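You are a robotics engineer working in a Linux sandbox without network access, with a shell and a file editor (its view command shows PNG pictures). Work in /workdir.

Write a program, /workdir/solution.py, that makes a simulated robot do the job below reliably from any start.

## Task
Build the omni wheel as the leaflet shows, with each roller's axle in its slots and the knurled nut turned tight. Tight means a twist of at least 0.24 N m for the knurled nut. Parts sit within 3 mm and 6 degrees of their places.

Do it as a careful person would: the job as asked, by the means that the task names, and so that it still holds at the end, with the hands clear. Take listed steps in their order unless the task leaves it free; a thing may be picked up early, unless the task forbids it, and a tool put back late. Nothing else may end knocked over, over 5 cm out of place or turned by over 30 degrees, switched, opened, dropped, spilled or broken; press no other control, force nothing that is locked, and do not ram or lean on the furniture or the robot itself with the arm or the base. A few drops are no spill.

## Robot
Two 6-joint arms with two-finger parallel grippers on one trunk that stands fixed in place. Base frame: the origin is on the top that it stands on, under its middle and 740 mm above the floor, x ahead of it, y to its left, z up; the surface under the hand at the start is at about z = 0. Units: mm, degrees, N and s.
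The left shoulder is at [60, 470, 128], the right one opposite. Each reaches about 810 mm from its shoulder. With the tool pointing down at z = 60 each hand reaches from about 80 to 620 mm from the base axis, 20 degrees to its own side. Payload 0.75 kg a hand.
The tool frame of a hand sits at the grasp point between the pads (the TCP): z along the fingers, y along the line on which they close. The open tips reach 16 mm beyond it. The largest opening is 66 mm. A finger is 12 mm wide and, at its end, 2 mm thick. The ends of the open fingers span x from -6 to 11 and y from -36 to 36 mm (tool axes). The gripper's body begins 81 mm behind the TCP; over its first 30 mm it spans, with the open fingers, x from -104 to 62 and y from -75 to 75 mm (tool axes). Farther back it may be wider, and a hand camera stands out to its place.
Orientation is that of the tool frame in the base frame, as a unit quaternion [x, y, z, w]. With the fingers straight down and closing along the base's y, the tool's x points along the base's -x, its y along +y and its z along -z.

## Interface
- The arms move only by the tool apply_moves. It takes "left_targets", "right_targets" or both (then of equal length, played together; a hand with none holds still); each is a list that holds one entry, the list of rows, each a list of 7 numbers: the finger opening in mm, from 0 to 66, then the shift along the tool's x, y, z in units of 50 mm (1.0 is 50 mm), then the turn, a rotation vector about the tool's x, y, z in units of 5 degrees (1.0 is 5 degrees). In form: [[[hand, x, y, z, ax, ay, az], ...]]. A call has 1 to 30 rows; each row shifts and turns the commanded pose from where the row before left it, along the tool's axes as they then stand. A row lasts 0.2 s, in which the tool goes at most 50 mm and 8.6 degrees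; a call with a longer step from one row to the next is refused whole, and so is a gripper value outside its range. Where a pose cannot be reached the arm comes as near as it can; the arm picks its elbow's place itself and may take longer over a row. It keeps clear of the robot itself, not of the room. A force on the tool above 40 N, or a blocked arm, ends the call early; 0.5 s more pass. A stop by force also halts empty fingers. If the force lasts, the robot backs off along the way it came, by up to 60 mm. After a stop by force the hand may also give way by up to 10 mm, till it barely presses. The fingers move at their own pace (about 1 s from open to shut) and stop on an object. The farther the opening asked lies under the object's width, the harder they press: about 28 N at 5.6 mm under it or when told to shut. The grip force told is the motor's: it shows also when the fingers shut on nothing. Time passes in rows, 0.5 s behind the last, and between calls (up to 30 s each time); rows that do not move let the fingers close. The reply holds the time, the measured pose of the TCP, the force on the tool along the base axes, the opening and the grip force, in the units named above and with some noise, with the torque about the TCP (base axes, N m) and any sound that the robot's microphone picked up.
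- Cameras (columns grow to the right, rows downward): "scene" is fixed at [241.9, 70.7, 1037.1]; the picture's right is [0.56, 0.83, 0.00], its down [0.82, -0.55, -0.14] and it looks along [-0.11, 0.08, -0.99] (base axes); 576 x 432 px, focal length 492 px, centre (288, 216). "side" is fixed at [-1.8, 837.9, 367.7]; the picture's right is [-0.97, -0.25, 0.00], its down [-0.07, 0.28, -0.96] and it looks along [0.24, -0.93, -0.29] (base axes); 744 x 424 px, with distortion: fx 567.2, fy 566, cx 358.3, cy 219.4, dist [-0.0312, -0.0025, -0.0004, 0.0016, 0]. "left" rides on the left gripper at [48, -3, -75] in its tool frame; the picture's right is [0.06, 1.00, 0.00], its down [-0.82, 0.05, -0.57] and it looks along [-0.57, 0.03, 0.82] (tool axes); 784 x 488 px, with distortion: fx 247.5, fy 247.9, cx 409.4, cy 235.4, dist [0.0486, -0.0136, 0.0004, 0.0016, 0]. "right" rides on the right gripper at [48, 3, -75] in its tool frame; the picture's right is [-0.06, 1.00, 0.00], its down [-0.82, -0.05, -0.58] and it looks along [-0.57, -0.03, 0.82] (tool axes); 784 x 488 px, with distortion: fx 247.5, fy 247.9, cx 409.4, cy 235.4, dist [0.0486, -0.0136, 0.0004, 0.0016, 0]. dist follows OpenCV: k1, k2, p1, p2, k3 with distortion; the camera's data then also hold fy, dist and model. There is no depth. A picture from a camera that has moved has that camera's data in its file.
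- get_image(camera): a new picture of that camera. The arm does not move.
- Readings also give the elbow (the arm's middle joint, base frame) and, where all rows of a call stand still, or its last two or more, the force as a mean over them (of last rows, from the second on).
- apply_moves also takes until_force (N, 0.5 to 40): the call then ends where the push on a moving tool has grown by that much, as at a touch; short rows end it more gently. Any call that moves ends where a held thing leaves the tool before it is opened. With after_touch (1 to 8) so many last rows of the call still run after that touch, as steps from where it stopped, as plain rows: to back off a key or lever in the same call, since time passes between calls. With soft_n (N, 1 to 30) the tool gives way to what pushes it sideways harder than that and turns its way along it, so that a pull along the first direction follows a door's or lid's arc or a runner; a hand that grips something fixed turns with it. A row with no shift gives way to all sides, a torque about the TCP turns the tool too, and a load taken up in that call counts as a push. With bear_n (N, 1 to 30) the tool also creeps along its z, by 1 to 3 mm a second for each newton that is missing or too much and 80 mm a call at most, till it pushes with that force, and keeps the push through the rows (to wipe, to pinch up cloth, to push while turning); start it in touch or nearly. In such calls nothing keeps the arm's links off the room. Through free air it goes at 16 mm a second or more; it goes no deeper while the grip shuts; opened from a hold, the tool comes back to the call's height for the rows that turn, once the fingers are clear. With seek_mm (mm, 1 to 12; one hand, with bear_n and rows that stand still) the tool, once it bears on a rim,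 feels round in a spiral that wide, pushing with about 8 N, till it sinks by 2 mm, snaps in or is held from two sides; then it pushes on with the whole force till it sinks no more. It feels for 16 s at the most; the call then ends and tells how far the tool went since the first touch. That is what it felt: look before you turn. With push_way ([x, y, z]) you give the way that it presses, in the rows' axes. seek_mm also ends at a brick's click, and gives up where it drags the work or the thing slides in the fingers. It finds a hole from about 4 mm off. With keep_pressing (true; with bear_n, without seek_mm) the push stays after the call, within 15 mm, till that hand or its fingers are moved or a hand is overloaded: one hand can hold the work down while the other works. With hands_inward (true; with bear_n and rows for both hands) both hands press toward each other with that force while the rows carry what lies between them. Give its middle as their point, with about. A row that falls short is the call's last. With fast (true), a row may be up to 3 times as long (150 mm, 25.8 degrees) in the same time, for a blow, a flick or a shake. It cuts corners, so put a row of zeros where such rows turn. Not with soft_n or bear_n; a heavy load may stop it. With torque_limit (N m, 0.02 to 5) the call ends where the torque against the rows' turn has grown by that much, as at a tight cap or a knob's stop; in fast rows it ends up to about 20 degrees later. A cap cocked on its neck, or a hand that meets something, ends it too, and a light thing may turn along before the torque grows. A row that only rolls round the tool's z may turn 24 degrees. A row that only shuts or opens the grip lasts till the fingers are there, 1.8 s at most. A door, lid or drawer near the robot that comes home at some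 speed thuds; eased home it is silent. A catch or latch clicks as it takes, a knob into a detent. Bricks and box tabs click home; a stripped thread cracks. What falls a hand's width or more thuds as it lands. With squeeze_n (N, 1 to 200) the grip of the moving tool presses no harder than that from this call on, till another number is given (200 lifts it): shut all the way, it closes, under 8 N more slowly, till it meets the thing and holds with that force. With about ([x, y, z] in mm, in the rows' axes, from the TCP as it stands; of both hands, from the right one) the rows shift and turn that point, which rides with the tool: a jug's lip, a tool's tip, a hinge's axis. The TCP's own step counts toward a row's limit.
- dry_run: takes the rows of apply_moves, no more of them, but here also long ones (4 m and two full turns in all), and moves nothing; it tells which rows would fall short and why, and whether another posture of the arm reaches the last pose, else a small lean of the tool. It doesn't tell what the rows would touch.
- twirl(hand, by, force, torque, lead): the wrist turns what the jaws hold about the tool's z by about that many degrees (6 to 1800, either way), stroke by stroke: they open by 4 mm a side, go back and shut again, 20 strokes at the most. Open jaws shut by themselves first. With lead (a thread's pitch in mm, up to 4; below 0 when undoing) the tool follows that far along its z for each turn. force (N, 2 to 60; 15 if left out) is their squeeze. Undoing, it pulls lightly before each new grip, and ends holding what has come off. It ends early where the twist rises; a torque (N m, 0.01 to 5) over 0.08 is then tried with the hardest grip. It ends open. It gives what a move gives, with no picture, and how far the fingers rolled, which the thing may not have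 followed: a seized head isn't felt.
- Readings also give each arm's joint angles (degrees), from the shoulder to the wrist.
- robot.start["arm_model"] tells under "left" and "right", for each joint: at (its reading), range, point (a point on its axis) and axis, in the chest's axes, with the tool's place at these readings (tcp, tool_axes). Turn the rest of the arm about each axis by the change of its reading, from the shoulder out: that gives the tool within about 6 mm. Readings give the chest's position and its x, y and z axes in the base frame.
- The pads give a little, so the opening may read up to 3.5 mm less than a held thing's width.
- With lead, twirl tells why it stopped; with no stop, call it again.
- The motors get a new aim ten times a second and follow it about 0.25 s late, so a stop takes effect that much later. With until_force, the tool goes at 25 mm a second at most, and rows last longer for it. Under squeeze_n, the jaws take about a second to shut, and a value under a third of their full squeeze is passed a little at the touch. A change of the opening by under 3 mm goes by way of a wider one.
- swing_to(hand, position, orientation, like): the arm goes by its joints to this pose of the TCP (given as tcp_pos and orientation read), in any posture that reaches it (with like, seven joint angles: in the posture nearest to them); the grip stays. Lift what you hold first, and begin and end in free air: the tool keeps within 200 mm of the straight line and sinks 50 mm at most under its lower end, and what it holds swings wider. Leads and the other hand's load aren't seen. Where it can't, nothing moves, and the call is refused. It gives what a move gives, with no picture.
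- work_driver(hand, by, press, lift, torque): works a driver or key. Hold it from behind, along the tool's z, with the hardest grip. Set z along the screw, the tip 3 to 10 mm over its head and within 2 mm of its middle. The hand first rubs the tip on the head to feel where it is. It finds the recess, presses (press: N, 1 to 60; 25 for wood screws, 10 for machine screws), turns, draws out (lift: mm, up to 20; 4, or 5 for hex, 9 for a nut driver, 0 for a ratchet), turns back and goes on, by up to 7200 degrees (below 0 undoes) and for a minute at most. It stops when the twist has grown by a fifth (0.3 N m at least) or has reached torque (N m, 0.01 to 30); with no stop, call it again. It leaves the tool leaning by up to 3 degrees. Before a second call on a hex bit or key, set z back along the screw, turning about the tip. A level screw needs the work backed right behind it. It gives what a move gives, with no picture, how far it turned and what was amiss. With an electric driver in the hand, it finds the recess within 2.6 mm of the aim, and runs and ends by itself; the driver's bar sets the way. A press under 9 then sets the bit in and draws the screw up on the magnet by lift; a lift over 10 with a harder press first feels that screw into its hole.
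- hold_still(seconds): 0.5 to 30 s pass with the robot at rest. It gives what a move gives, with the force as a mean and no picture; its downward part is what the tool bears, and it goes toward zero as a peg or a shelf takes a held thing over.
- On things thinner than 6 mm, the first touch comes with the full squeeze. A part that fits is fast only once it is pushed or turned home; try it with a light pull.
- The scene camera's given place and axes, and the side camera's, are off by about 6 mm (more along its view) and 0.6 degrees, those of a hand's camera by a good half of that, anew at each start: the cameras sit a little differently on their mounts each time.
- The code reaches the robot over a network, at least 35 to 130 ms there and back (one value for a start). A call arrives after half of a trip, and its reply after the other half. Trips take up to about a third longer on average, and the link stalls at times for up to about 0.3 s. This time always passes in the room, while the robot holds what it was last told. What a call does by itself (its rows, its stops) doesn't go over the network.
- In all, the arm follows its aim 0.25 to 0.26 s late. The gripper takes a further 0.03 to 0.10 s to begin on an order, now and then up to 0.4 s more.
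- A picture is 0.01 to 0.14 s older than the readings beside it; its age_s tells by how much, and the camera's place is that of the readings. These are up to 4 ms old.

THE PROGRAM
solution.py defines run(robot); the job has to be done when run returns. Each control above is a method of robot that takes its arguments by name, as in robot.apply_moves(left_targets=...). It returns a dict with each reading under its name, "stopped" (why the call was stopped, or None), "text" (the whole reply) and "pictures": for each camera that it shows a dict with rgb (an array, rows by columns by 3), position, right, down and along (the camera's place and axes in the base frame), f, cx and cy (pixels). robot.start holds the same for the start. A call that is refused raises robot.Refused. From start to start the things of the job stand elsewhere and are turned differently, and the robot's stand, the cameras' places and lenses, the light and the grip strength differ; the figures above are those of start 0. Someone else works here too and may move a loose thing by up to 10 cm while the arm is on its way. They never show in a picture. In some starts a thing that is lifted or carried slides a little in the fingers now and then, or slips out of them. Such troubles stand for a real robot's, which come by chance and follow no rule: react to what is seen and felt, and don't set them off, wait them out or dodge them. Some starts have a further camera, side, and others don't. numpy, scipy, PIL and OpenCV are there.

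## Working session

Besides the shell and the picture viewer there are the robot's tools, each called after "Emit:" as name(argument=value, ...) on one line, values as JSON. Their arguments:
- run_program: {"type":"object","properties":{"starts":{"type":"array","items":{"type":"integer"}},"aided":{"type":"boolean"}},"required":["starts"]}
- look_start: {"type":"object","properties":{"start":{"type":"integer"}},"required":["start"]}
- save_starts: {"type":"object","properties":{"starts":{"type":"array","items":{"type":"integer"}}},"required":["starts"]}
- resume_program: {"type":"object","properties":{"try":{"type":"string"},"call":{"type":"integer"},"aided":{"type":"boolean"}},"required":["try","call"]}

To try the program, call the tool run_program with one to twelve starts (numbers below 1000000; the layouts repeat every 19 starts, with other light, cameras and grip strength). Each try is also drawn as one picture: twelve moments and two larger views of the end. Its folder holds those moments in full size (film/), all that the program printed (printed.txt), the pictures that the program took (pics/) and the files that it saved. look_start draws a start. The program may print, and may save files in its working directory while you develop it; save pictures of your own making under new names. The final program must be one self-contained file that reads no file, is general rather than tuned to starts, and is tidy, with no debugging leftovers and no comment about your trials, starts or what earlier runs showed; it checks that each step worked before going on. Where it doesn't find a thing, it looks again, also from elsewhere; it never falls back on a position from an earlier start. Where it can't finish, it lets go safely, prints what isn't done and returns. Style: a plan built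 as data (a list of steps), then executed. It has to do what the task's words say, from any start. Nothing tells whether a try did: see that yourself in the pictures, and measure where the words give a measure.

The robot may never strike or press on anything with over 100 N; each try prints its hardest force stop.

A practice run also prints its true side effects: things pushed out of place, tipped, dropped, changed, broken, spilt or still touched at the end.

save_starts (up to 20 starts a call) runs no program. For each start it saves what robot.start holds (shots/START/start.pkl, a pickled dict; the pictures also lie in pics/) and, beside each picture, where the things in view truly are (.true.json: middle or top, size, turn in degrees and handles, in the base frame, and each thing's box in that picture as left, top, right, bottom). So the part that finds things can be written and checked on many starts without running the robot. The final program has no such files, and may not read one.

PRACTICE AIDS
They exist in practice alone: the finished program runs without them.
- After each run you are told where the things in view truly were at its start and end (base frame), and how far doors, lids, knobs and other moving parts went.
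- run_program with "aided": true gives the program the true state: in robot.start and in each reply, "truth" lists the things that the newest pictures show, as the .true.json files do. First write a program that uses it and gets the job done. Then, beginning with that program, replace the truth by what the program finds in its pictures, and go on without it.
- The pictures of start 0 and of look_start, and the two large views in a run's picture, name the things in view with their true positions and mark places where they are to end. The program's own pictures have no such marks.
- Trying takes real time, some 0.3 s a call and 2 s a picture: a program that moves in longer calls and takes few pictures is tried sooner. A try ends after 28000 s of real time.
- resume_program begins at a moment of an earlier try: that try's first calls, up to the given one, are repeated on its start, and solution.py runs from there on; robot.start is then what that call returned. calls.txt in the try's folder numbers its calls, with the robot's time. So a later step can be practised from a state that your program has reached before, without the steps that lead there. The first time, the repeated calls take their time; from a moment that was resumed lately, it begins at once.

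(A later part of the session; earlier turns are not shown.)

```bash
cd /workdir && cat src/a_geometry.py src/b_vision.py | head -c 29000
```

```text
"""Builds the omni wheel of the leaflet: lower hub, six rollers, upper hub, knurled nut.

The arms' readings are some millimetres and degrees off, so every part is placed by sight:
shape models are fitted to the hand cameras' pictures, which gives each part's pose relative
to the fingers.  Lengths are in mm, angles in degrees, poses are 4 x 4 matrices.
"""
import itertools
import math
from collections import Counter, namedtuple
from contextlib import contextmanager, suppress

import cv2
import numpy as np
from scipy.optimize import least_squares
from scipy.spatial.transform import Rotation

# ---------------------------------------------------------------------------- poses

UP = np.array([0.0, 0.0, 1.0])
DOWN = np.diag([-1.0, 1.0, -1.0])


def rx(deg):
    c, s = math.cos(math.radians(deg)), math.sin(math.radians(deg))
    return np.array([[1, 0, 0], [0, c, -s], [0, s, c]])


def ry(deg):
    c, s = math.cos(math.radians(deg)), math.sin(math.radians(deg))
    return np.array([[c, 0, s], [0, 1, 0], [-s, 0, c]])


def rz(deg):
    c, s = math.cos(math.radians(deg)), math.sin(math.radians(deg))
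    return np.array([[c, -s, 0], [s, c, 0], [0, 0, 1]])


def pose(turn=None, place=(0, 0, 0)):
    T = np.eye(4)
    if turn is not None:
        T[:3, :3] = turn
    T[:3, 3] = place
    return T


def shift(x=0.0, y=0.0, z=0.0):
    return pose(None, (x, y, z))


def inv(T):
    return pose(T[:3, :3].T, -T[:3, :3].T @ T[:3, 3])


def carry(T, points):
    return np.asarray(points) @ T[:3, :3].T + T[:3, 3]


def from_six(v):
    """Pose from a shift and a rotation vector."""
    return pose(Rotation.from_rotvec(v[3:6], degrees=True).as_matrix(), v[:3])


def to_six(T):
    return np.r_[T[:3, 3], Rotation.from_matrix(T[:3, :3]).as_rotvec(degrees=True)]


def norm(v):
    return float(np.linalg.norm(v))


def wrap(deg, period=360.0):
    return (deg + period / 2) % period - period / 2


def heading(T):
    return math.degrees(math.atan2(T[1, 0], T[0, 0]))


def tilt(T):
    return math.degrees(math.acos(min(1.0, abs(T[2, 2]))))


def flat(T, z=0.0):
    """The pose laid level at height z."""
    return pose(rz(heading(T)), (T[0, 3], T[1, 3], z))


def apart(A, B):
    """Distance between two poses as seen from above."""
    return norm(A[:2, 3] - B[:2, 3])


def turn_between(A, B):
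    return norm(to_six(inv(A) @ B)[3:])


def ramp(values, low, high):
    return np.clip((values - low) / (high - low), 0, 1).astype(np.float32)


# ---------------------------------------------------------------------------- kinematics

SIGN = {"left": -1.0, "right": 1.0}
UPPER_ARM, ELBOW_CRANK = math.hypot(60, 300), math.degrees(math.atan2(60, 300))
FOREARM, HAND, FOOT = 300.0, 199.8, 112.0
JOINT_LOW = np.array([-165.0, -33.0, 40.0, -70.0, 14.0, -160.0])
JOINT_HIGH = np.array([165.0, 66.0, 171.0, 70.0, 120.0, 160.0])


def shoulder(side):
    return np.array([60.0, -470.0 * SIGN[side], 128.0])


def forward(side, q):
    """Tool pose for six joint angles."""
    s = SIGN[side]
    swing = rz(s * q[0])
    elbow = shoulder(side) + swing @ ry(q[1] + ELBOW_CRANK)[:, 2] * UPPER_ARM
    fore = swing @ ry(q[1] + q[2])
    turn = fore @ rz(s * q[3]) @ ry(q[4]) @ rz(s * q[5])
    return pose(turn, elbow + fore[:, 2] * FOREARM + turn[:, 2] * HAND)


def inverse(side, T):
    """Joint angles (elbow up) for a tool pose; beyond reach the arm comes out stretched."""
    s = SIGN[side]
    w = T[:3, 3] - T[:3, 2] * HAND - shoulder(side)
    swing = math.degrees(math.atan2(w[1], w[0]))
    c = float(np.clip((w @ w - UPPER_ARM ** 2 - FOREARM ** 2) / (2 * UPPER_ARM * FOREARM), -1, 1))
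    bend = math.acos(c)
    lean = math.atan2(math.hypot(w[0], w[1]), w[2]) - math.atan2(FOREARM * math.sin(bend), UPPER_ARM + FOREARM * c)
    lift, elbow = math.degrees(lean) - ELBOW_CRANK, math.degrees(bend) + ELBOW_CRANK
    M = (rz(swing) @ ry(lift + elbow)).T @ T[:3, :3]
    wrist = np.degrees([s * math.atan2(M[1, 2], M[0, 2]), math.acos(np.clip(M[2, 2], -1, 1)),
                        s * math.atan2(M[2, 1], -M[2, 0])])
    return np.r_[s * swing, lift, elbow, wrist]


def elbow_room(q):
    """How far the upper arm, which leans back when the hand is drawn in, stays within the robot's footprint."""
    swing, lift = np.radians(q[:2])
    return FOOT - (20 - 300 * math.sin(lift)) * math.sin(swing) - 48 * abs(math.cos(swing))


def leeway(side, T):
    """How far a pose lies within the joints' working range and the elbow's room."""
    q = inverse(side, T)
    return min((q - JOINT_LOW).min(), (JOINT_HIGH - q).min(), elbow_room(q))


def reaches(side, T, spare=0.0):
    return leeway(side, T) > spare


def to_polar(side, T):
    """A pose as swing and radius about the shoulder, height, two leans and the hand's roll."""
    x, y = T[:2, 3] - shoulder(side)[:2]
    swing = math.degrees(math.atan2(y, x))
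    turn = Rotation.from_matrix((rz(swing) @ DOWN).T @ T[:3, :3]).as_euler("XYZ", degrees=True)
    return np.r_[swing, math.hypot(x, y), T[2, 3], turn]


def from_polar(side, polar):
    swing, radius, z, a, b, roll = polar
    place = shoulder(side) * [1, 1, 0] + rz(swing) @ [radius, 0, z]
    return pose(rz(swing) @ DOWN @ rx(a) @ ry(b) @ rz(roll), place)


# ---------------------------------------------------------------------------- pictures

def sample(image, uv):
    uv = np.asarray(uv, np.float32)
    return cv2.remap(image, uv[..., 0], uv[..., 1], cv2.INTER_LINEAR, borderMode=cv2.BORDER_REPLICATE)


def disc(size):
    return cv2.getStructuringElement(cv2.MORPH_ELLIPSE, (size, size))


class Picture:
    """A picture with its lens, its camera's pose and a map for each colour of the job."""

    def __init__(self, data, camera=None):
        self.image = data["rgb"].astype(np.float32)
        self.size = np.array(self.image.shape[1::-1])
        self.focal = np.array([data["f"], data.get("fy", data["f"])])
        self.centre = np.array([data["cx"], data["cy"]])
        self.lens = np.array(data.get("dist", np.zeros(5)), float)
        if camera is None:
            axes = np.array([data["right"], data["down"], data["along"]]).T
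            camera = pose(Rotation.from_matrix(axes).as_matrix(), data["position"])
        self.camera = camera
        self.hidden = np.zeros(self.image.shape[:2], np.uint8)
        smooth = cv2.GaussianBlur(self.image, (0, 0), 0.7)
        pixels = smooth[::4, ::4].reshape(-1, 3)
        level = pixels.mean(1)
        grey = (level > 0.55 * np.percentile(level, 90)) & (np.ptp(pixels, axis=1) < 0.3 * level)
        balanced = smooth / np.median(pixels[grey] if grey.any() else pixels + 1, 0)
        red, green, blue = np.log(balanced + 0.05).transpose(2, 0, 1)
        light = balanced.max(2).astype(np.float32)
        colour = ramp(np.abs(blue - red), 0.2, 0.5)
        warm, yellow = ramp(red - blue, 0.25, 0.75), ramp((green - blue) / np.maximum(red - blue, 0.1), 0.62, 0.7)
        dark = ramp(light, 0.68, 0.48)
        self.maps = {"blue": ramp(blue - red, 0.08, 0.38), "orange": warm * (1 - yellow), "yellow": warm * yellow,
                     "black": dark * (1 - colour), "light": light,
                     "cream": ramp((red + green) / 2 - blue, 0.03, 0.09) * (1 - warm) * (1 - dark)}
        self.blackness = (-2.0 * np.log(light + 0.05) - colour).astype(np.float32)

    def pixel(self, points):
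        """Pixels of points given in the camera's frame."""
        depth = np.maximum(points[..., 2], 1.0)
        x, y = points[..., 0] / depth, points[..., 1] / depth
        r2 = x * x + y * y
        k1, k2, p1, p2, k3 = self.lens
        r = np.minimum(r2, 4.0)
        gain = 1 + r * (k1 + r * (k2 + r * k3))
        return np.stack([x * gain + 2 * p1 * x * y + p2 * (r2 + 2 * x * x),
                         y * gain + 2 * p2 * x * y + p1 * (r2 + 2 * y * y)], -1) * self.focal + self.centre

    def project(self, points):
        """Pixels of points in the room, and whether each lies in the picture."""
        local = carry(inv(self.camera), points)
        uv = self.pixel(local)
        return uv, (uv >= 0).all(-1) & (uv <= self.size - 1).all(-1) & (local[..., 2] > 5)

    def at(self, points, *names):
        """Whether a grid of points in the room is in free view, and these maps' values there."""
        uv, seen = self.project(points)
        seen &= sample(self.hidden, uv) == 0
        return [seen] + [sample(self.maps[name], uv) * seen for name in names]

    def hide(self, shape, T, margin=1):
        """Leaves out of all fits what the shape covers at the pose T."""
        self.hidden |= cv2.dilate(shape.mask(self, inv(self.camera) @ T), np.ones((2 * margin + 1,) * 2, np.uint8))


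# ---------------------------------------------------------------------------- shapes

class Loft:
    """A solid spanned by rings of equally many corners, each running counter-clockwise."""

    def __init__(self, rings):
        self.corners = V = np.asarray(rings, float)
        W = np.roll(V, -1, 1)
        self.normals = np.cross(W[1:] - V[:-1], V[1:] - W[:-1])
        self.middles = (V[1:] + V[:-1] + W[1:] + W[:-1]) / 4
        self.caps = [-np.cross(V[0], W[0]).sum(0), np.cross(V[-1], W[-1]).sum(0)]

    def moved(self, T):
        return Loft(carry(T, self.corners))

    def facing(self, eye):
        return np.einsum("ijk,ijk->ij", self.normals, eye - self.middles) > 0

    def rim(self, eye):
        """Both ends of the edges that part faces turned to the eye from faces turned away."""
        V, front = self.corners, self.facing(eye)
        count = V.shape[1]
        caps = [np.full(count, normal @ (eye - V[i, 0]) > 0) for normal, i in zip(self.caps, (0, -1))]
        bands = np.vstack([caps[0], front, caps[1]])
        i, j = np.nonzero(bands[1:] != bands[:-1])
        k, m = np.nonzero(front != np.roll(front, 1, 1))
        a, b = np.vstack([V[i, j], V[k + 1, m]]), np.vstack([V[i, (j + 1) % count], V[k, m]])
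        keep = np.r_[bands[1:][i, j], front[k, m]][:, None]
        return np.where(keep, a, b), np.where(keep, b, a)

    def paint(self, picture, T, mask):
        local = carry(T, self.corners)
        if local[..., 2].min() < 3:
            return
        uv = np.round(np.clip(picture.pixel(local), -3000, 3000) * 16).astype(np.int32)
        nxt = np.roll(uv, -1, 1)
        for quad in np.stack([uv[:-1], nxt[:-1], nxt[1:], uv[1:]], 2)[self.facing(inv(T)[:3, 3])]:
            cv2.fillConvexPoly(mask, quad, 1, cv2.LINE_8, 4)
        for cap in (uv[0], uv[-1]):
            cv2.fillPoly(mask, [cap], 1, cv2.LINE_8, 4)


def ring(xy, z):
    return np.c_[xy, np.full(len(xy), z)]


def prism(xy, low, high):
    return Loft([ring(xy, low), ring(xy, high)])


def circle(radius, count=36, start=0.0):
    angles = np.radians(start + np.arange(count) * 360.0 / count)
    return radius * np.c_[np.cos(angles), np.sin(angles)]


def oblong(x, y):
    return np.array([[-x, -y], [x, -y], [x, y], [-x, y]], float)


def star(half_gap):
    """Outline of a hub from one side of the gap that opens along +x."""
    half = np.array(half_gap, float)
    start = math.asin(half[-1, 1] / HUB_RADIUS)
    angles = np.linspace(start, math.pi / 3 - start, 6)
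    sector = np.vstack([half[::-1] * [1, -1], half, HUB_RADIUS * np.c_[np.cos(angles), np.sin(angles)]])
    return np.vstack([sector @ rz(60 * k)[:2, :2].T for k in range(6)])


class Shape:
    """The solids whose outline is fitted, further ones that only hide it, and its colour."""

    def __init__(self, colour, solids, others=()):
        self.colour, self.solids, self.others = colour, list(solids), list(others)

    def mask(self, picture, T):
        """Pixels covered by the shape at the pose T in the camera's frame."""
        mask = np.zeros(picture.size[::-1], np.uint8)
        for solid in self.solids + self.others:
            solid.paint(picture, T, mask)
        return mask


HUB_RADIUS, BOSS_RADIUS, NUT_RADIUS, NUT_HEIGHT, ROLLER_RADIUS, SLOT_RADIUS = 61.0, 22.0, 17.0, 15.0, 11.5, 52.0
# Heights in the built wheel: the axles, the undersides of the upper hub and of the nut, the bolt's end.
AXLE_HEIGHT, UPPER_SEAT, NUT_SEAT, BOLT_TOP = 12.0, 16.0, 36.0, 46.0
GAP = [(25.0, 8.52), (38.5, 15.83)]
SLOT = [(49.6, 15.83), (49.6, 22.7), (54.4, 22.7), (54.4, 15.83)]
ALONG_X = pose(np.array([[0.0, 0, 1], [1, 0, 0], [0, 1, 0]]))

LOWER_HUB = Shape("blue", [prism(star(GAP), 0, 10), prism(star(GAP + SLOT), 10, 14.6)],
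                  [prism(circle(14, 6, 30), 14, 23), prism(circle(6.3, 16), 23, BOLT_TOP)])
UPPER_HUB = Shape("orange", [prism(star(GAP), 0, 8.0), prism(circle(BOSS_RADIUS, 48), 8.0, 18.8)])
NUT = Shape("yellow", [Loft([ring(circle(NUT_RADIUS - bevel, 48), z)
                             for bevel, z in ((1, 0), (0, 1), (0, NUT_HEIGHT - 1), (1, NUT_HEIGHT))])])
ROLLER = Shape("black", [Loft([ring(circle(ROLLER_RADIUS - 1.8 * t * t, 40), 15 * t)
                               for t in np.linspace(-1, 1, 7)]).moved(ALONG_X)],
               [prism(circle(2.4, 12), -22, 22).moved(ALONG_X)])
PLATE, PLATE_TOP = oblong(64, 66), 5.0
HOLDER = Shape("cream", [prism(PLATE, 0, PLATE_TOP)], [prism(oblong(52, 54), PLATE_TOP, 21)])
SHEET = pose(np.array([[0.0, 0, -1], [-1, 0, 0], [0, 1, 0]]) @ rx(-28))
LEAFLET = Shape("cream", [prism(oblong(27, 26) + [u, v], -2, 0).moved(SHEET)
                          for u in np.linspace(-187, 187, 8) for v in np.linspace(22, 276, 6)])
TIP = 16.0


def slot(k):
    """Where the k-th roller belongs, in the lower hub's frame."""
    return pose(rz(60 * k)) @ pose(rz(90), (SLOT_RADIUS, 0, AXLE_HEIGHT))


def with_rollers(shape, slots, z=0.0):
    """The shape, whose underside lies z above the lower hub's, as hidden by the rollers in these slots."""
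    body = Loft([ring(circle(radius, 12), x) for x, radius in ((-16, 10.6), (0, 12.5), (16, 10.6))])
    seats = [shift(z=-z) @ slot(k) @ ALONG_X for k in slots]
    return Shape(shape.colour, shape.solids, shape.others + [body.moved(T) for T in seats])


WHEEL = with_rollers(UPPER_HUB, range(6), UPPER_SEAT)


def fingers(opening):
    """The fingers in the tool's frame; only their ends have a true outline."""
    tip = TIP, [(-1.93, 0), (8, 0), (8, 1.67), (-1.93, 1.67)]
    middle = -20, [(-14.7, 3.46), (12, 3.46), (15.22, 17.24), (-6.7, 17.24)]
    root = -52, [(-28, 4), (17, 4), (22, 34), (-28, 34)]
    carriage = [(-36, 14), (21.5, 14), (21.5, 44), (-36, 44)]

    def lofts(*sections):
        return [Loft([ring((np.array(xy) + [0, opening / 2])[::side] * [1, side], z) for z, xy in sections])
                for side in (1, -1)]

    return Shape("black", lofts(middle, tip), lofts(root, middle) + lofts((-68, carriage), (-36, carriage)))


# ---------------------------------------------------------------------------- fitting shapes to pictures

def outline(picture, T, shape, spacing=2.5):
    """Points of the shape's visible outline, with their pixels and outward directions."""
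    a, b = (np.vstack(part) for part in zip(*(solid.rim(inv(T)[:3, 3]) for solid in shape.solids)))
    length = np.linalg.norm(picture.pixel(carry(T, a)) - picture.pixel(carry(T, b)), axis=1)
    ends = np.cumsum(np.minimum(length, 150.0))
    marks = np.arange(spacing / 2, ends[-1], spacing)
    edge = np.searchsorted(ends, marks)
    points = b[edge] + (a - b)[edge] * ((ends[edge] - marks) / np.minimum(length[edge], 150.0))[:, None]
    uv = picture.pixel(carry(T, points))
    along = picture.pixel(carry(T, points + 0.01 * (b - a)[edge])) - uv
    out = along[:, ::-1] * [-1, 1] / (np.linalg.norm(along, axis=1, keepdims=True) + 1e-12)

    def covered(mask, distance):
        at = np.clip(np.round(uv + distance * out).astype(int), 0, picture.size - 1)
        return mask[at[:, 1], at[:, 0]] > 0

    own = shape.mask(picture, T)
    keep = (uv > 4).all(1) & (uv < picture.size - 5).all(1) & ~covered(own, 1.8) & ~covered(own, 3.5)
    keep &= ~(covered(picture.hidden, -2.5) | covered(picture.hidden, 0) | covered(picture.hidden, 2.5))
    return points[keep], uv[keep], out[keep]


def find_edges(picture, colour, uv, out, reach):
    """How far along each direction the colour ends, and whether it was seen to end."""
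    steps = np.arange(-reach - 3, reach + 3.01, 0.5)
    grid = uv[:, None] + steps[None, :, None] * out[:, None]
    across = (out[:, ::-1] * [-1, 1])[:, None]
    rgb = sum(sample(picture.image, grid + k * across) for k in (-1, 0, 1)) / 3
    slope = np.pad(np.linalg.norm(rgb[:, 2:] - rgb[:, :-2], axis=2), ((0, 0), (1, 1)))
    inside = sample(picture.maps[colour], grid)
    level = sample(picture.blackness, grid) if colour == "black" else inside
    drop = np.pad(np.minimum(level[:, :-8] - level[:, 8:], 1) * (inside[:, :-8] > 0.45), ((0, 0), (4, 4)))
    peak = (slope >= np.roll(slope, 1, 1)) & (slope > np.roll(slope, -1, 1)) & (drop > 0.4)
    score = peak * drop * np.sqrt(np.minimum(slope, 25)) * np.exp(-0.5 * (steps / (0.8 * reach)) ** 2)
    rows, best = np.arange(len(uv)), score.argmax(1).clip(1, len(steps) - 2)
    before, top, after = (slope[rows, best + k] for k in (-1, 0, 1))
    return steps[best] + 0.25 * (before - after) / np.minimum(before - 2 * top + after, -1e-6), score[rows, best] > 0


class Fit:
    """A shape's pose in the room, how many outline points agree and what share they are."""

    def __init__(self, T, count=0, share=0.0):
        self.pose, self.count, self.share = T, count, share

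    def good(self, count, share):
        return self.count >= count and self.share >= share


def fit_shape(picture, shape, guess, doubt, reaches=(10, 7, 4, 3, 2), prior=None):
    """Moves the shape from the guess till its outline lies on the picture's edges.

    doubt: how far the shape may lie from the prior (else the guess), along and about its own axes.
    """
    T = inv(picture.camera) @ guess
    anchor = inv(inv(picture.camera) @ (guess if prior is None else prior))
    stiffness = 1 / np.asarray(doubt, float) ** 2
    for reach in reaches:
        points, uv, out = outline(picture, T, shape)
        total = len(points)
        if total < 8:
            return Fit(guess)
        offset, seen = find_edges(picture, shape.colour, uv, out, reach)
        if seen.sum() < 8:
            return Fit(guess)
        points, edges, out = points[seen], (uv + out * offset[:, None])[seen], out[seen]
        noise = max(reach / 5, 0.4)
        for _ in range(4):
            uv = picture.pixel(carry(T, points))
            miss = ((edges - uv) * out).sum(1)
            J = np.stack([((picture.pixel(carry(T @ probe, points)) - uv) * out).sum(1) for probe in PROBES], 1) * 100
            weight = 1 / (noise * (1 + (miss / (1.5 * noise)) ** 2)) ** 2
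            H = J.T @ (J * weight[:, None]) + np.diag(stiffness)
            T = T @ from_six(np.linalg.solve(H, J.T @ (weight * miss) - stiffness * to_six(anchor @ T)))
    count = int((np.abs(miss) < 0.9).sum())
    return Fit(picture.camera @ T, count, count / total)


PROBES = [from_six(0.01 * axis) for axis in np.eye(6)]


def fit_near(picture, shape, guess, doubt, slack):
    """Fits an outline that lies within slack of the guess; from afar, height and tilt are taken as guessed."""
    distance = norm(picture.camera[:3, 3] - guess[:3, 3])
    if distance > 450:
        doubt = np.array(doubt) * [1, 1, 0, 0, 0, 1] + 0.01
    reach = float(np.clip(slack * picture.focal[0] / distance, 3, 14))
    return fit_shape(picture, shape, guess, doubt, np.round(np.geomspace(reach, 2, 2 + int(reach ** 0.5))))


def best_guess(picture, shape, guess, others):
    """Of the poses `others`, all near the guess, the one whose outline best parts the colour from the rest."""
    points, _, out = outline(picture, inv(picture.camera) @ guess, shape, 4.0)
    if not len(points):
        return guess
    uv = picture.project(np.stack([carry(T, points) for T in others]))[0]
    colour = picture.maps[shape.colour]
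    return others[int((sample(colour, uv - 2.5 * out) - sample(colour, uv + 2.5 * out)).sum(1).argmax())]
```

```bash
cd /workdir && cat src/c_search.py src/d_room.py
```

```text
# ---------------------------------------------------------------------------- finding things

CELL = 2.0
TABLE_MIDDLE, TABLE_REACH = (260.0, 0.0), 460.0
# The leaflet's figures: place on the sheet, half width, half height, colour.
FIGURES = [(-136, 198, 54, 46, "blue"), (138, 207, 42, 36, "orange"), (-136, 42, 58, 30, "orange"),
           (0, 73, 60, 50, "orange"), (138, 66, 52, 52, "orange")]


def floor_grid(middle, reach, z, cell=CELL):
    span = np.arange(-int(reach / cell), int(reach / cell) + 1) * cell
    x, y = np.meshgrid(middle[0] + span, middle[1] + span)
    return np.stack([x, y, np.full_like(x, z)], -1)


def filled(corners, half, cell=CELL):
    """A polygon as a square mask with its origin in the middle."""
    mask = np.zeros((2 * half + 1,) * 2, np.uint8)
    return cv2.fillPoly(mask, [np.round((corners / cell + half) * 16).astype(np.int32)], 1, cv2.LINE_8, 4)


def match_outline(picture, colour, corners, z, yaws, middle, reach):
    """Level pose and score (1 at best) of the outline that fits the colour best within reach of middle."""
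    half = int(np.linalg.norm(corners, axis=1).max() / CELL) + 5
    floor = floor_grid(middle, reach + half * CELL, z)
    seen, top, black = picture.at(floor, colour, "black")
    rest = (1 - top) * (1 - 0.7 * black) * seen
    best = (None, -np.inf)
    for yaw in yaws:
        turned = (corners @ rz(yaw)[:2, :2].T).astype(np.float32)
        inner = filled(turned, half)
        outer = cv2.dilate(filled(cv2.convexHull(turned), half), disc(9)) > cv2.dilate(inner, disc(3))
        score = (cv2.matchTemplate(top - 0.5 * rest, inner.astype(np.float32), cv2.TM_CCORR)
                 - cv2.matchTemplate(top, outer.astype(np.float32), cv2.TM_CCORR)) / inner.sum()
        _, value, _, (i, j) = cv2.minMaxLoc(score)
        if value > best[1]:
            best = (pose(rz(yaw), floor[j + half, i + half] * [1, 1, 0]), value)
    return best


def find_hub(picture, shape, middle, reach, z=0.0):
    """Fit of a hub whose underside lies about z above the table."""
    top = z + shape.solids[0].corners[-1, 0, 2]
    guess, score = match_outline(picture, shape.colour, star(GAP), top, range(0, 60, 4), middle, reach)
    if score < 0.2:
        return None
    fit = fit_near(picture, shape, shift(z=z) @ guess, (15, 15, 15, 6, 6, 6), 9)
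    return fit if fit.good(30, 0.5) else None


def find_holder(picture, middle, reach):
    """Fit of the roller holder, with its x along the rails."""
    guess, score = match_outline(picture, "cream", oblong(65, 65), PLATE_TOP, range(0, 90, 5), middle, reach)
    if score < 0.3:
        return None
    seen, light = picture.at(carry(guess, floor_grid((0, 0), 48, 12, 1.0)), "light")
    across, along = (np.abs(np.diff(cv2.medianBlur(light, 3), axis=axis))[~np.diff(seen, axis=axis)].sum()
                     for axis in (0, 1))
    fit = fit_near(picture, HOLDER, guess @ pose(rz(0 if across > along else 90)), (6, 6, 3, 0.5, 0.5, 4), 7)
    return fit if fit.good(30, 0.45) else None


def lumps(mask, floor, least):
    """Middles of the mask's lumps that are at least so wide, widest first."""
    depth = cv2.GaussianBlur(cv2.distanceTransform(mask.astype(np.uint8), cv2.DIST_L2, 5), (0, 0), 1.5) * CELL
    places = []
    while depth.max() > least / 2 and len(places) < 40:
        j, i = np.unravel_index(depth.argmax(), depth.shape)
        places.append(floor[j, i])
        cv2.circle(depth, (int(i), int(j)), int(20 / CELL), 0, -1)
    return places


def wide_patches(mask, width):
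    """The parts of a mask that span more than this width."""
    _, labels, stats, _ = cv2.connectedComponentsWithStats(mask.astype(np.uint8))
    return (stats[:, 2:4].max(1) * CELL > width)[labels] & mask


def find_rollers(picture, middle, reach):
    """Fits of the rollers within reach of middle, best first."""
    floor = floor_grid(middle, reach + 30, 13.0)
    seen, light, black = picture.at(floor, "light", "black")
    light[~seen] = np.median(light[seen]) if seen.any() else 1.0
    dark = (light < 0.6 * cv2.morphologyEx(light, cv2.MORPH_CLOSE, disc(27))) & (black > 0.3)
    dark = cv2.morphologyEx(dark.astype(np.uint8), cv2.MORPH_OPEN, disc(7)) > 0
    fits = [max((fit_near(picture, ROLLER, pose(rz(yaw), place), (8, 8, 4, 0.01, 4, 25), 5) for yaw in range(0, 180, 45)),
                key=lambda fit: fit.count) for place in lumps(dark & ~wide_patches(dark, 150), floor, 12)]
    kept = []
    for fit in sorted(fits, key=lambda fit: -fit.share):
        if fit.good(6, 0.5) and all(apart(fit.pose, other.pose) > 15 for other in kept):
            kept.append(fit)
    return kept


def light_round(picture, T):
    """What share of the ground round a roller at the pose T is seen to be light."""
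    grid = floor_grid((0, 0), 30, 0)
    x, y = np.abs(grid[..., :2]).transpose(2, 0, 1)
    return (picture.at(carry(T, grid), "light")[1] > 0.65)[((x > 22) | (y > 18)) & (y <= 26)].mean()


def find_nut(picture, middle, reach, z=0.0):
    """Fit of the nut, whose underside lies about z above the table."""
    floor = floor_grid(middle, reach + 60, z + NUT_HEIGHT / 2)
    yellow = picture.at(floor, "yellow")[1] > 0.4
    yellow = cv2.morphologyEx((yellow & ~wide_patches(yellow, 75)).astype(np.uint8), cv2.MORPH_CLOSE, disc(9))
    fits = [fit_near(picture, NUT, shift(x, y, z), (10, 10, 8, 2, 2, 0.01), 6) for x, y, _ in lumps(yellow, floor, 16)]
    return max((fit for fit in fits if fit.good(8, 0.45)), key=lambda fit: fit.share, default=None)


def find_bin(picture):
    """Points along the edge of the table's area that the yellow bin may stand on."""
    reach = TABLE_REACH + 200
    floor = floor_grid(TABLE_MIDDLE, reach, 0.0)
    foot = picture.at(floor, "yellow")[1] > 0.4
    foot = cv2.morphologyEx(wide_patches(foot, 75).astype(np.uint8), cv2.MORPH_CLOSE, disc(25))
    seen, yellow, black = picture.at(floor_grid(TABLE_MIDDLE, reach, 60.0), "yellow", "black")
    area = cv2.morphologyEx(foot & (~seen | (yellow + black > 0.4)), cv2.MORPH_OPEN, disc(7))
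    edges = cv2.findContours(area, cv2.RETR_EXTERNAL, cv2.CHAIN_APPROX_NONE)[0]
    return [floor[j, i, :2] for edge in edges for i, j in edge[::9, 0]]


def find_leaflet(picture):
    """Pose of the middle of the leaflet's foot, from the colours of its figures."""
    marks = []
    for u, v, wide, high, colour in FIGURES:
        marks += [(u + x * wide, v + y * high, colour) for radius in (0.35, 0.85) for x, y in circle(radius, 9)]
        marks += [(u + x * (wide + 10), v + y * (high + 10), "paper") for x, y in circle(1, 12)]
    points = carry(SHEET, [(u, v, 0) for u, v, _ in marks])
    inked = {name: cv2.GaussianBlur(picture.maps[name], (0, 0), 2.0) for name in ("blue", "orange")}
    inked["paper"] = -(inked["blue"] + inked["orange"])
    names = np.array([name for _, _, name in marks])

    def best_around(x, y, yaw, spans, steps):
        best = (-np.inf,)
        places = floor_grid((x, y), spans[0], 0.0, steps[0]).reshape(-1, 1, 3)
        for turn in yaw + np.arange(-spans[1], spans[1] + 0.1, steps[1]):
            uv, seen = picture.project(places + points @ rz(turn).T)
            score = sum((sample(ink, uv[:, names == name]) * seen[:, names == name]).sum(1) for name, ink in inked.items())
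            best = max(best, (score.max(), *places[score.argmax(), 0, :2], turn))
        return best

    score, x, y, yaw = best_around(*best_around(450, 0, 0, (250, 24), (10, 6))[1:], (12, 6), (2, 1.5))
    return pose(rz(yaw), (x, y, 0)) if score > 22 else None


# ---------------------------------------------------------------------------- keeping clear

def balls(points, radius):
    """Obstacles are heaps of balls: rows of x, y, z and radius."""
    return np.c_[np.reshape(points, (-1, 3)), np.full(np.size(points) // 3, radius)]


def rod(start, end, radius):
    return balls(np.linspace(start, end, math.ceil(1.5 * norm(np.subtract(end, start)) / radius) + 1), radius)


def drum(middle, radius, top, ball):
    xy = circle(radius - ball, math.ceil(6 * radius / ball)) + middle
    return balls([ring(xy, z) for z in np.arange(top - ball, -ball, -1.3 * ball)], ball)


def slab(corners, top, ball):
    cell = ball / 2
    half = int(np.abs(corners).max() / cell) + 3
    inside = cv2.erode(filled(corners, half, cell), disc(5))[::2, ::2] > 0
    return balls(floor_grid((0, 0), (half + 0.5) * cell, top - ball, cell)[::2, ::2][inside], ball)


def placed(heap, T):
    return np.c_[carry(T, heap[:, :3]), heap[:, 3]]


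def arm_base(side):
    x, y, _ = shoulder(side)
    return np.vstack([drum((x, y), 108, 11, 6), drum((x, y), 76, 86, 14), drum((x, y), 54, 184, 16),
                      placed(slab(oblong(66, 60), 56, 16), shift(x - 132, y))])


ROBOT_BALLS = np.vstack([drum((0, 0), 56, 54, 10), drum((0, 0), 51, 70, 10), drum((0, 0), 39, 108, 12),
                         rod((0, 0, 105), (-96, 0, 400), 24), arm_base("left"), arm_base("right")])
# Walls may stand right beside the robot's feet.
WALL_BALLS = balls([(0, side * (shoulder("left")[1] + FOOT + 1e5), 0) for side in (1, -1)], 1e5)
LEAFLET_BALLS = placed(balls([(u, v, -8) for u in np.linspace(-204, 204, 18) for v in np.linspace(5, 292, 13)], 20), SHEET)
HOLDER_BALLS = np.vstack([slab(PLATE, PLATE_TOP, 4)] + [
    heap for y in (-51, -12.5, 12.5, 51)
    for heap in (rod((-49, y, 14), (49, y, 14), 3.2), balls([(x, y, 18) for x in (-49, -38, -5.5, 5.5, 38, 49)], 3.6))])

# A finger by sections along the tool's z (lowest x, highest x, thickness), and the boxes of the hand's body.
FINGER = {-68: (-36, 26, 44), -36: (-36, 22, 44), -20: (-15, 15.2, 17.3), TIP: (-2, 8, 1.7)}
HAND_BOXES = [((-34, 27), (0, 80), (-100, -66)), ((20, 63), (0, 16), (-88, -62)),
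              ((-112, -25), (0, 26), (-138, -86)), ((-37, 37), (0, 37), (-245, -100))]
FAR, DRAWN_IN = 30.0, 290.0


def clearance(T, opening, obstacles, load=None):
    """Least gap, up to FAR, between obstacles and the hand at the pose T, with the kind of part that it holds."""
    x, y, z = carry(inv(T), obstacles[:, :3]).T
    near = (z - obstacles[:, 3] < 45 + FAR) & (np.hypot(x, y) - obstacles[:, 3] < 115 + FAR)
    x, y, z, radius = x[near], np.abs(y[near]), z[near], obstacles[near, 3]

    def beyond(values, span):
        return np.maximum(np.maximum(span[0] - values, values - span[1]), 0) ** 2

    low, high, thick = (np.interp(z, list(FINGER), column) for column in zip(*FINGER.values()))
    boxes = HAND_BOXES + [((low, high), (opening / 2, opening / 2 + thick), (min(FINGER), TIP))]
    squares = [beyond(x, box[0]) + beyond(y, box[1]) + beyond(z, box[2]) for box in boxes]
    if load:
        squares.append(beyond(np.hypot(x, y), (0, load.bulk[0])) + beyond(z, (0, load.bulk[1])))
    return float(np.min(np.sqrt(np.min(squares, 0)) - radius, initial=FAR))


def lowest_tip(T, opening):
    return carry(T, [(x, y * (opening / 2 + 1.7), TIP) for x in (-2, 8) for y in (-1, 1)])[:, 2].min()


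def drawn_in(swing):
    """The least radius at which the elbow stays within the robot's footprint."""
    return min(210 + 2 * abs(swing), DRAWN_IN)


def leg(side, start, end):
    """Poses, one to a row, between two polar poses; it starts and ends gently."""
    change = np.abs(end - start)
    way = math.hypot(math.radians(change[0]) * max(start[1], end[1]), norm(change[1:3]))
    turn = math.hypot(abs(end[0] - start[0] - end[5] + start[5]), norm(change[3:5]))
    count = math.ceil(max(way / 42, turn / 7.8, change[0] / 8))
    steps = np.r_[0.4, np.ones(count), 0.6, 0.25]
    return [from_polar(side, start + (end - start) * part) for part in np.cumsum(steps) / steps.sum()]


def route(side, start, goal, gap):
    """Legs from start to goal that keep clear: directly, or else higher up and nearer the shoulder."""
    a, b = to_polar(side, start), to_polar(side, goal)
    wanted = min(14.0, gap(start) - 1.5, gap(goal) - 1.5)
    nearest, spare = max(drawn_in(a[0]), drawn_in(b[0])), min(-6.0, leeway(side, start) - 2)

    def via(polar, radius, z):
        return np.r_[polar[0], np.clip(polar[1], nearest, radius), z, 0, 0, polar[5]]

    ways = [[a, b]] + [[a, via(a, radius, z), via(b, radius, z), b] for z in (max(a[2], b[2]), max(a[2], b[2], 210))
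                       for radius in (440, 360, DRAWN_IN)]
    best = (-np.inf, None)
    for way in ways:
        legs = [leg(side, p, q) for p, q in zip(way, way[1:]) if np.abs(q - p).max() > 0.5]
        least = min((gap(T) if reaches(side, T, spare) else -FAR for poses in legs for T in poses), default=FAR)
        if least >= wanted:
            return legs
        best = max(best, (least, legs), key=lambda entry: entry[0])
    if best[0] < min(wanted, 0) - 2:
        raise Setback("there is no clear way for the %s hand" % side)
    return best[1]


# ---------------------------------------------------------------------------- the parts and how they can be held

Hold = namedtuple("Hold", "cost tool opening width")
LEANS = {0: 0, 15: 4, -15: 4, 30: 5, -30: 5}
ANY_TURN = dict.fromkeys(range(0, 360, 15), 0)
PLAIN = 3.0
HOVER = 68.0


class Kind:
    """A kind of part.

    rest: height of its origin on the table; bulk: its radius and depth in the hand; floor: how low over its
    origin the fingertips may come; play: how it may move in the fingers, along and about its own axes.
    """

    def __init__(self, name, shape, heap, rest=0.0, bulk=None, floor=0.0, play=None, holds=()):
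        self.name, self.shape, self.balls, self.rest, self.bulk = name, shape, heap, rest, bulk
        self.floor, self.play, self.holds = floor, play, sorted(holds, key=lambda hold: hold.cost)


class Part:
    """A thing on the table and where it was last seen."""

    def __init__(self, kind, T):
        self.kind, self.pose = kind, T


def holds(middle, width, turns, openings, depths, places, leans=LEANS):
    """Tool poses in a part's frame; each choice is a table of values and what they cost.

    A hold that costs less than PLAIN is one from which the part can be built in directly.
    """
    return [Hold(turns[turn] + leans[lean] + openings[opening] + depths[depth] + places[place],
                 pose(rz(turn) @ DOWN @ ry(lean), (0, 0, middle)) @ shift(*place, depth - TIP), opening, width)
            for turn, lean, opening, depth, place in itertools.product(turns, leans, openings, depths, places)]


ROLLER_BALLS = np.vstack([balls([(x, 0, 0) for x in (-4, 0, 4)], 11.5), rod((-20, 0, 0), (20, 0, 0), 2.2),
                          placed(balls([ring(circle(7.2, 12), z) for z in (-12, -8, 8, 12)], 3.2), ALONG_X)])
A_ROLLER = Kind("roller", ROLLER, ROLLER_BALLS, ROLLER_RADIUS, (25, 21), -9.5, (3, 0.5, 3, 0.01, 5, 2),
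                holds(0, 23, {0: 0, 180: 0, 15: 2, -15: 2, 165: 2, 195: 2}, {37: 0, 31: 0.6, 27: 1.6}, {8: 0, 4: 1.2},
                      {(-3, 0): 0, (-3, 1): 0.4, (-3, -1): 0.4, (-7.5, 0): 3, (1.5, 0): 3})
                + holds(0, 44, {90: 4, 270: 4}, {56: 0, 50: 1}, {6.5: 0, 4: 1}, {(-3, 0): 0})
                + holds(0, 35.7, dict.fromkeys((57, 123, 237, 303), 4), {46: 0, 42: 1}, {6.5: 0, 4: 1}, {(-3, 0): 0}))
A_LOWER_HUB = Kind("lower hub", with_rollers(LOWER_HUB, range(6)),
                   np.vstack([slab(star(GAP), 15, 3), balls((0, 0, 10), 14), rod((0, 0, 24), (0, 0, 40), 6.5)]),
                   0.0, (64, 42), 24, (3, 3, 2, 3, 3, 6), holds(36, 12, ANY_TURN, {32: 0}, {10: 0}, {(-2.5, 0): 0}, {0: 0}))
AN_UPPER_HUB = Kind("upper hub", UPPER_HUB, np.vstack([slab(star(GAP), 8.5, 3), slab(circle(BOSS_RADIUS), 19.5, 5)]),
                    0.0, (64, 27), 9.5, (3, 3, 2, 3, 3, 3),
                    holds(14, 44, ANY_TURN, {60: 0}, {3.5: 0, 1.5: 2}, {(-2.5, 0): 0}))
A_NUT = Kind("nut", NUT, drum((0, 0), NUT_RADIUS, NUT_HEIGHT, 6), 0.0, (18, 20), 2, (3, 3, 2, 0.3, 0.3, 0.01),
             holds(7.5, 34, ANY_TURN, {50: 0, 42: 1}, {4.5: 0, 2: 2}, {(-0.5, 0): 0}))
A_HOLDER = Kind("holder", HOLDER, HOLDER_BALLS)


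def lying(kind, T, eye, holder):
    """A part's pose as seen from the eye, with its distance corrected by what it lies on."""
    z = T[2, 3]
    if kind is A_ROLLER and holder is not None and (np.abs((inv(holder) @ T)[:2, 3]) < PLATE.max(0)).all():
        turn, rest = T[:3, :3], max(z + 1.5, ROLLER_RADIUS + PLATE_TOP)
    elif z < kind.rest or z < kind.rest + 3.5 and tilt(T) < 6:
        turn, rest = rz(heading(T)), kind.rest
    else:
        return T
    return pose(turn, eye + (T[:3, 3] - eye) * (rest - eye[2]) / (z - eye[2]))
```

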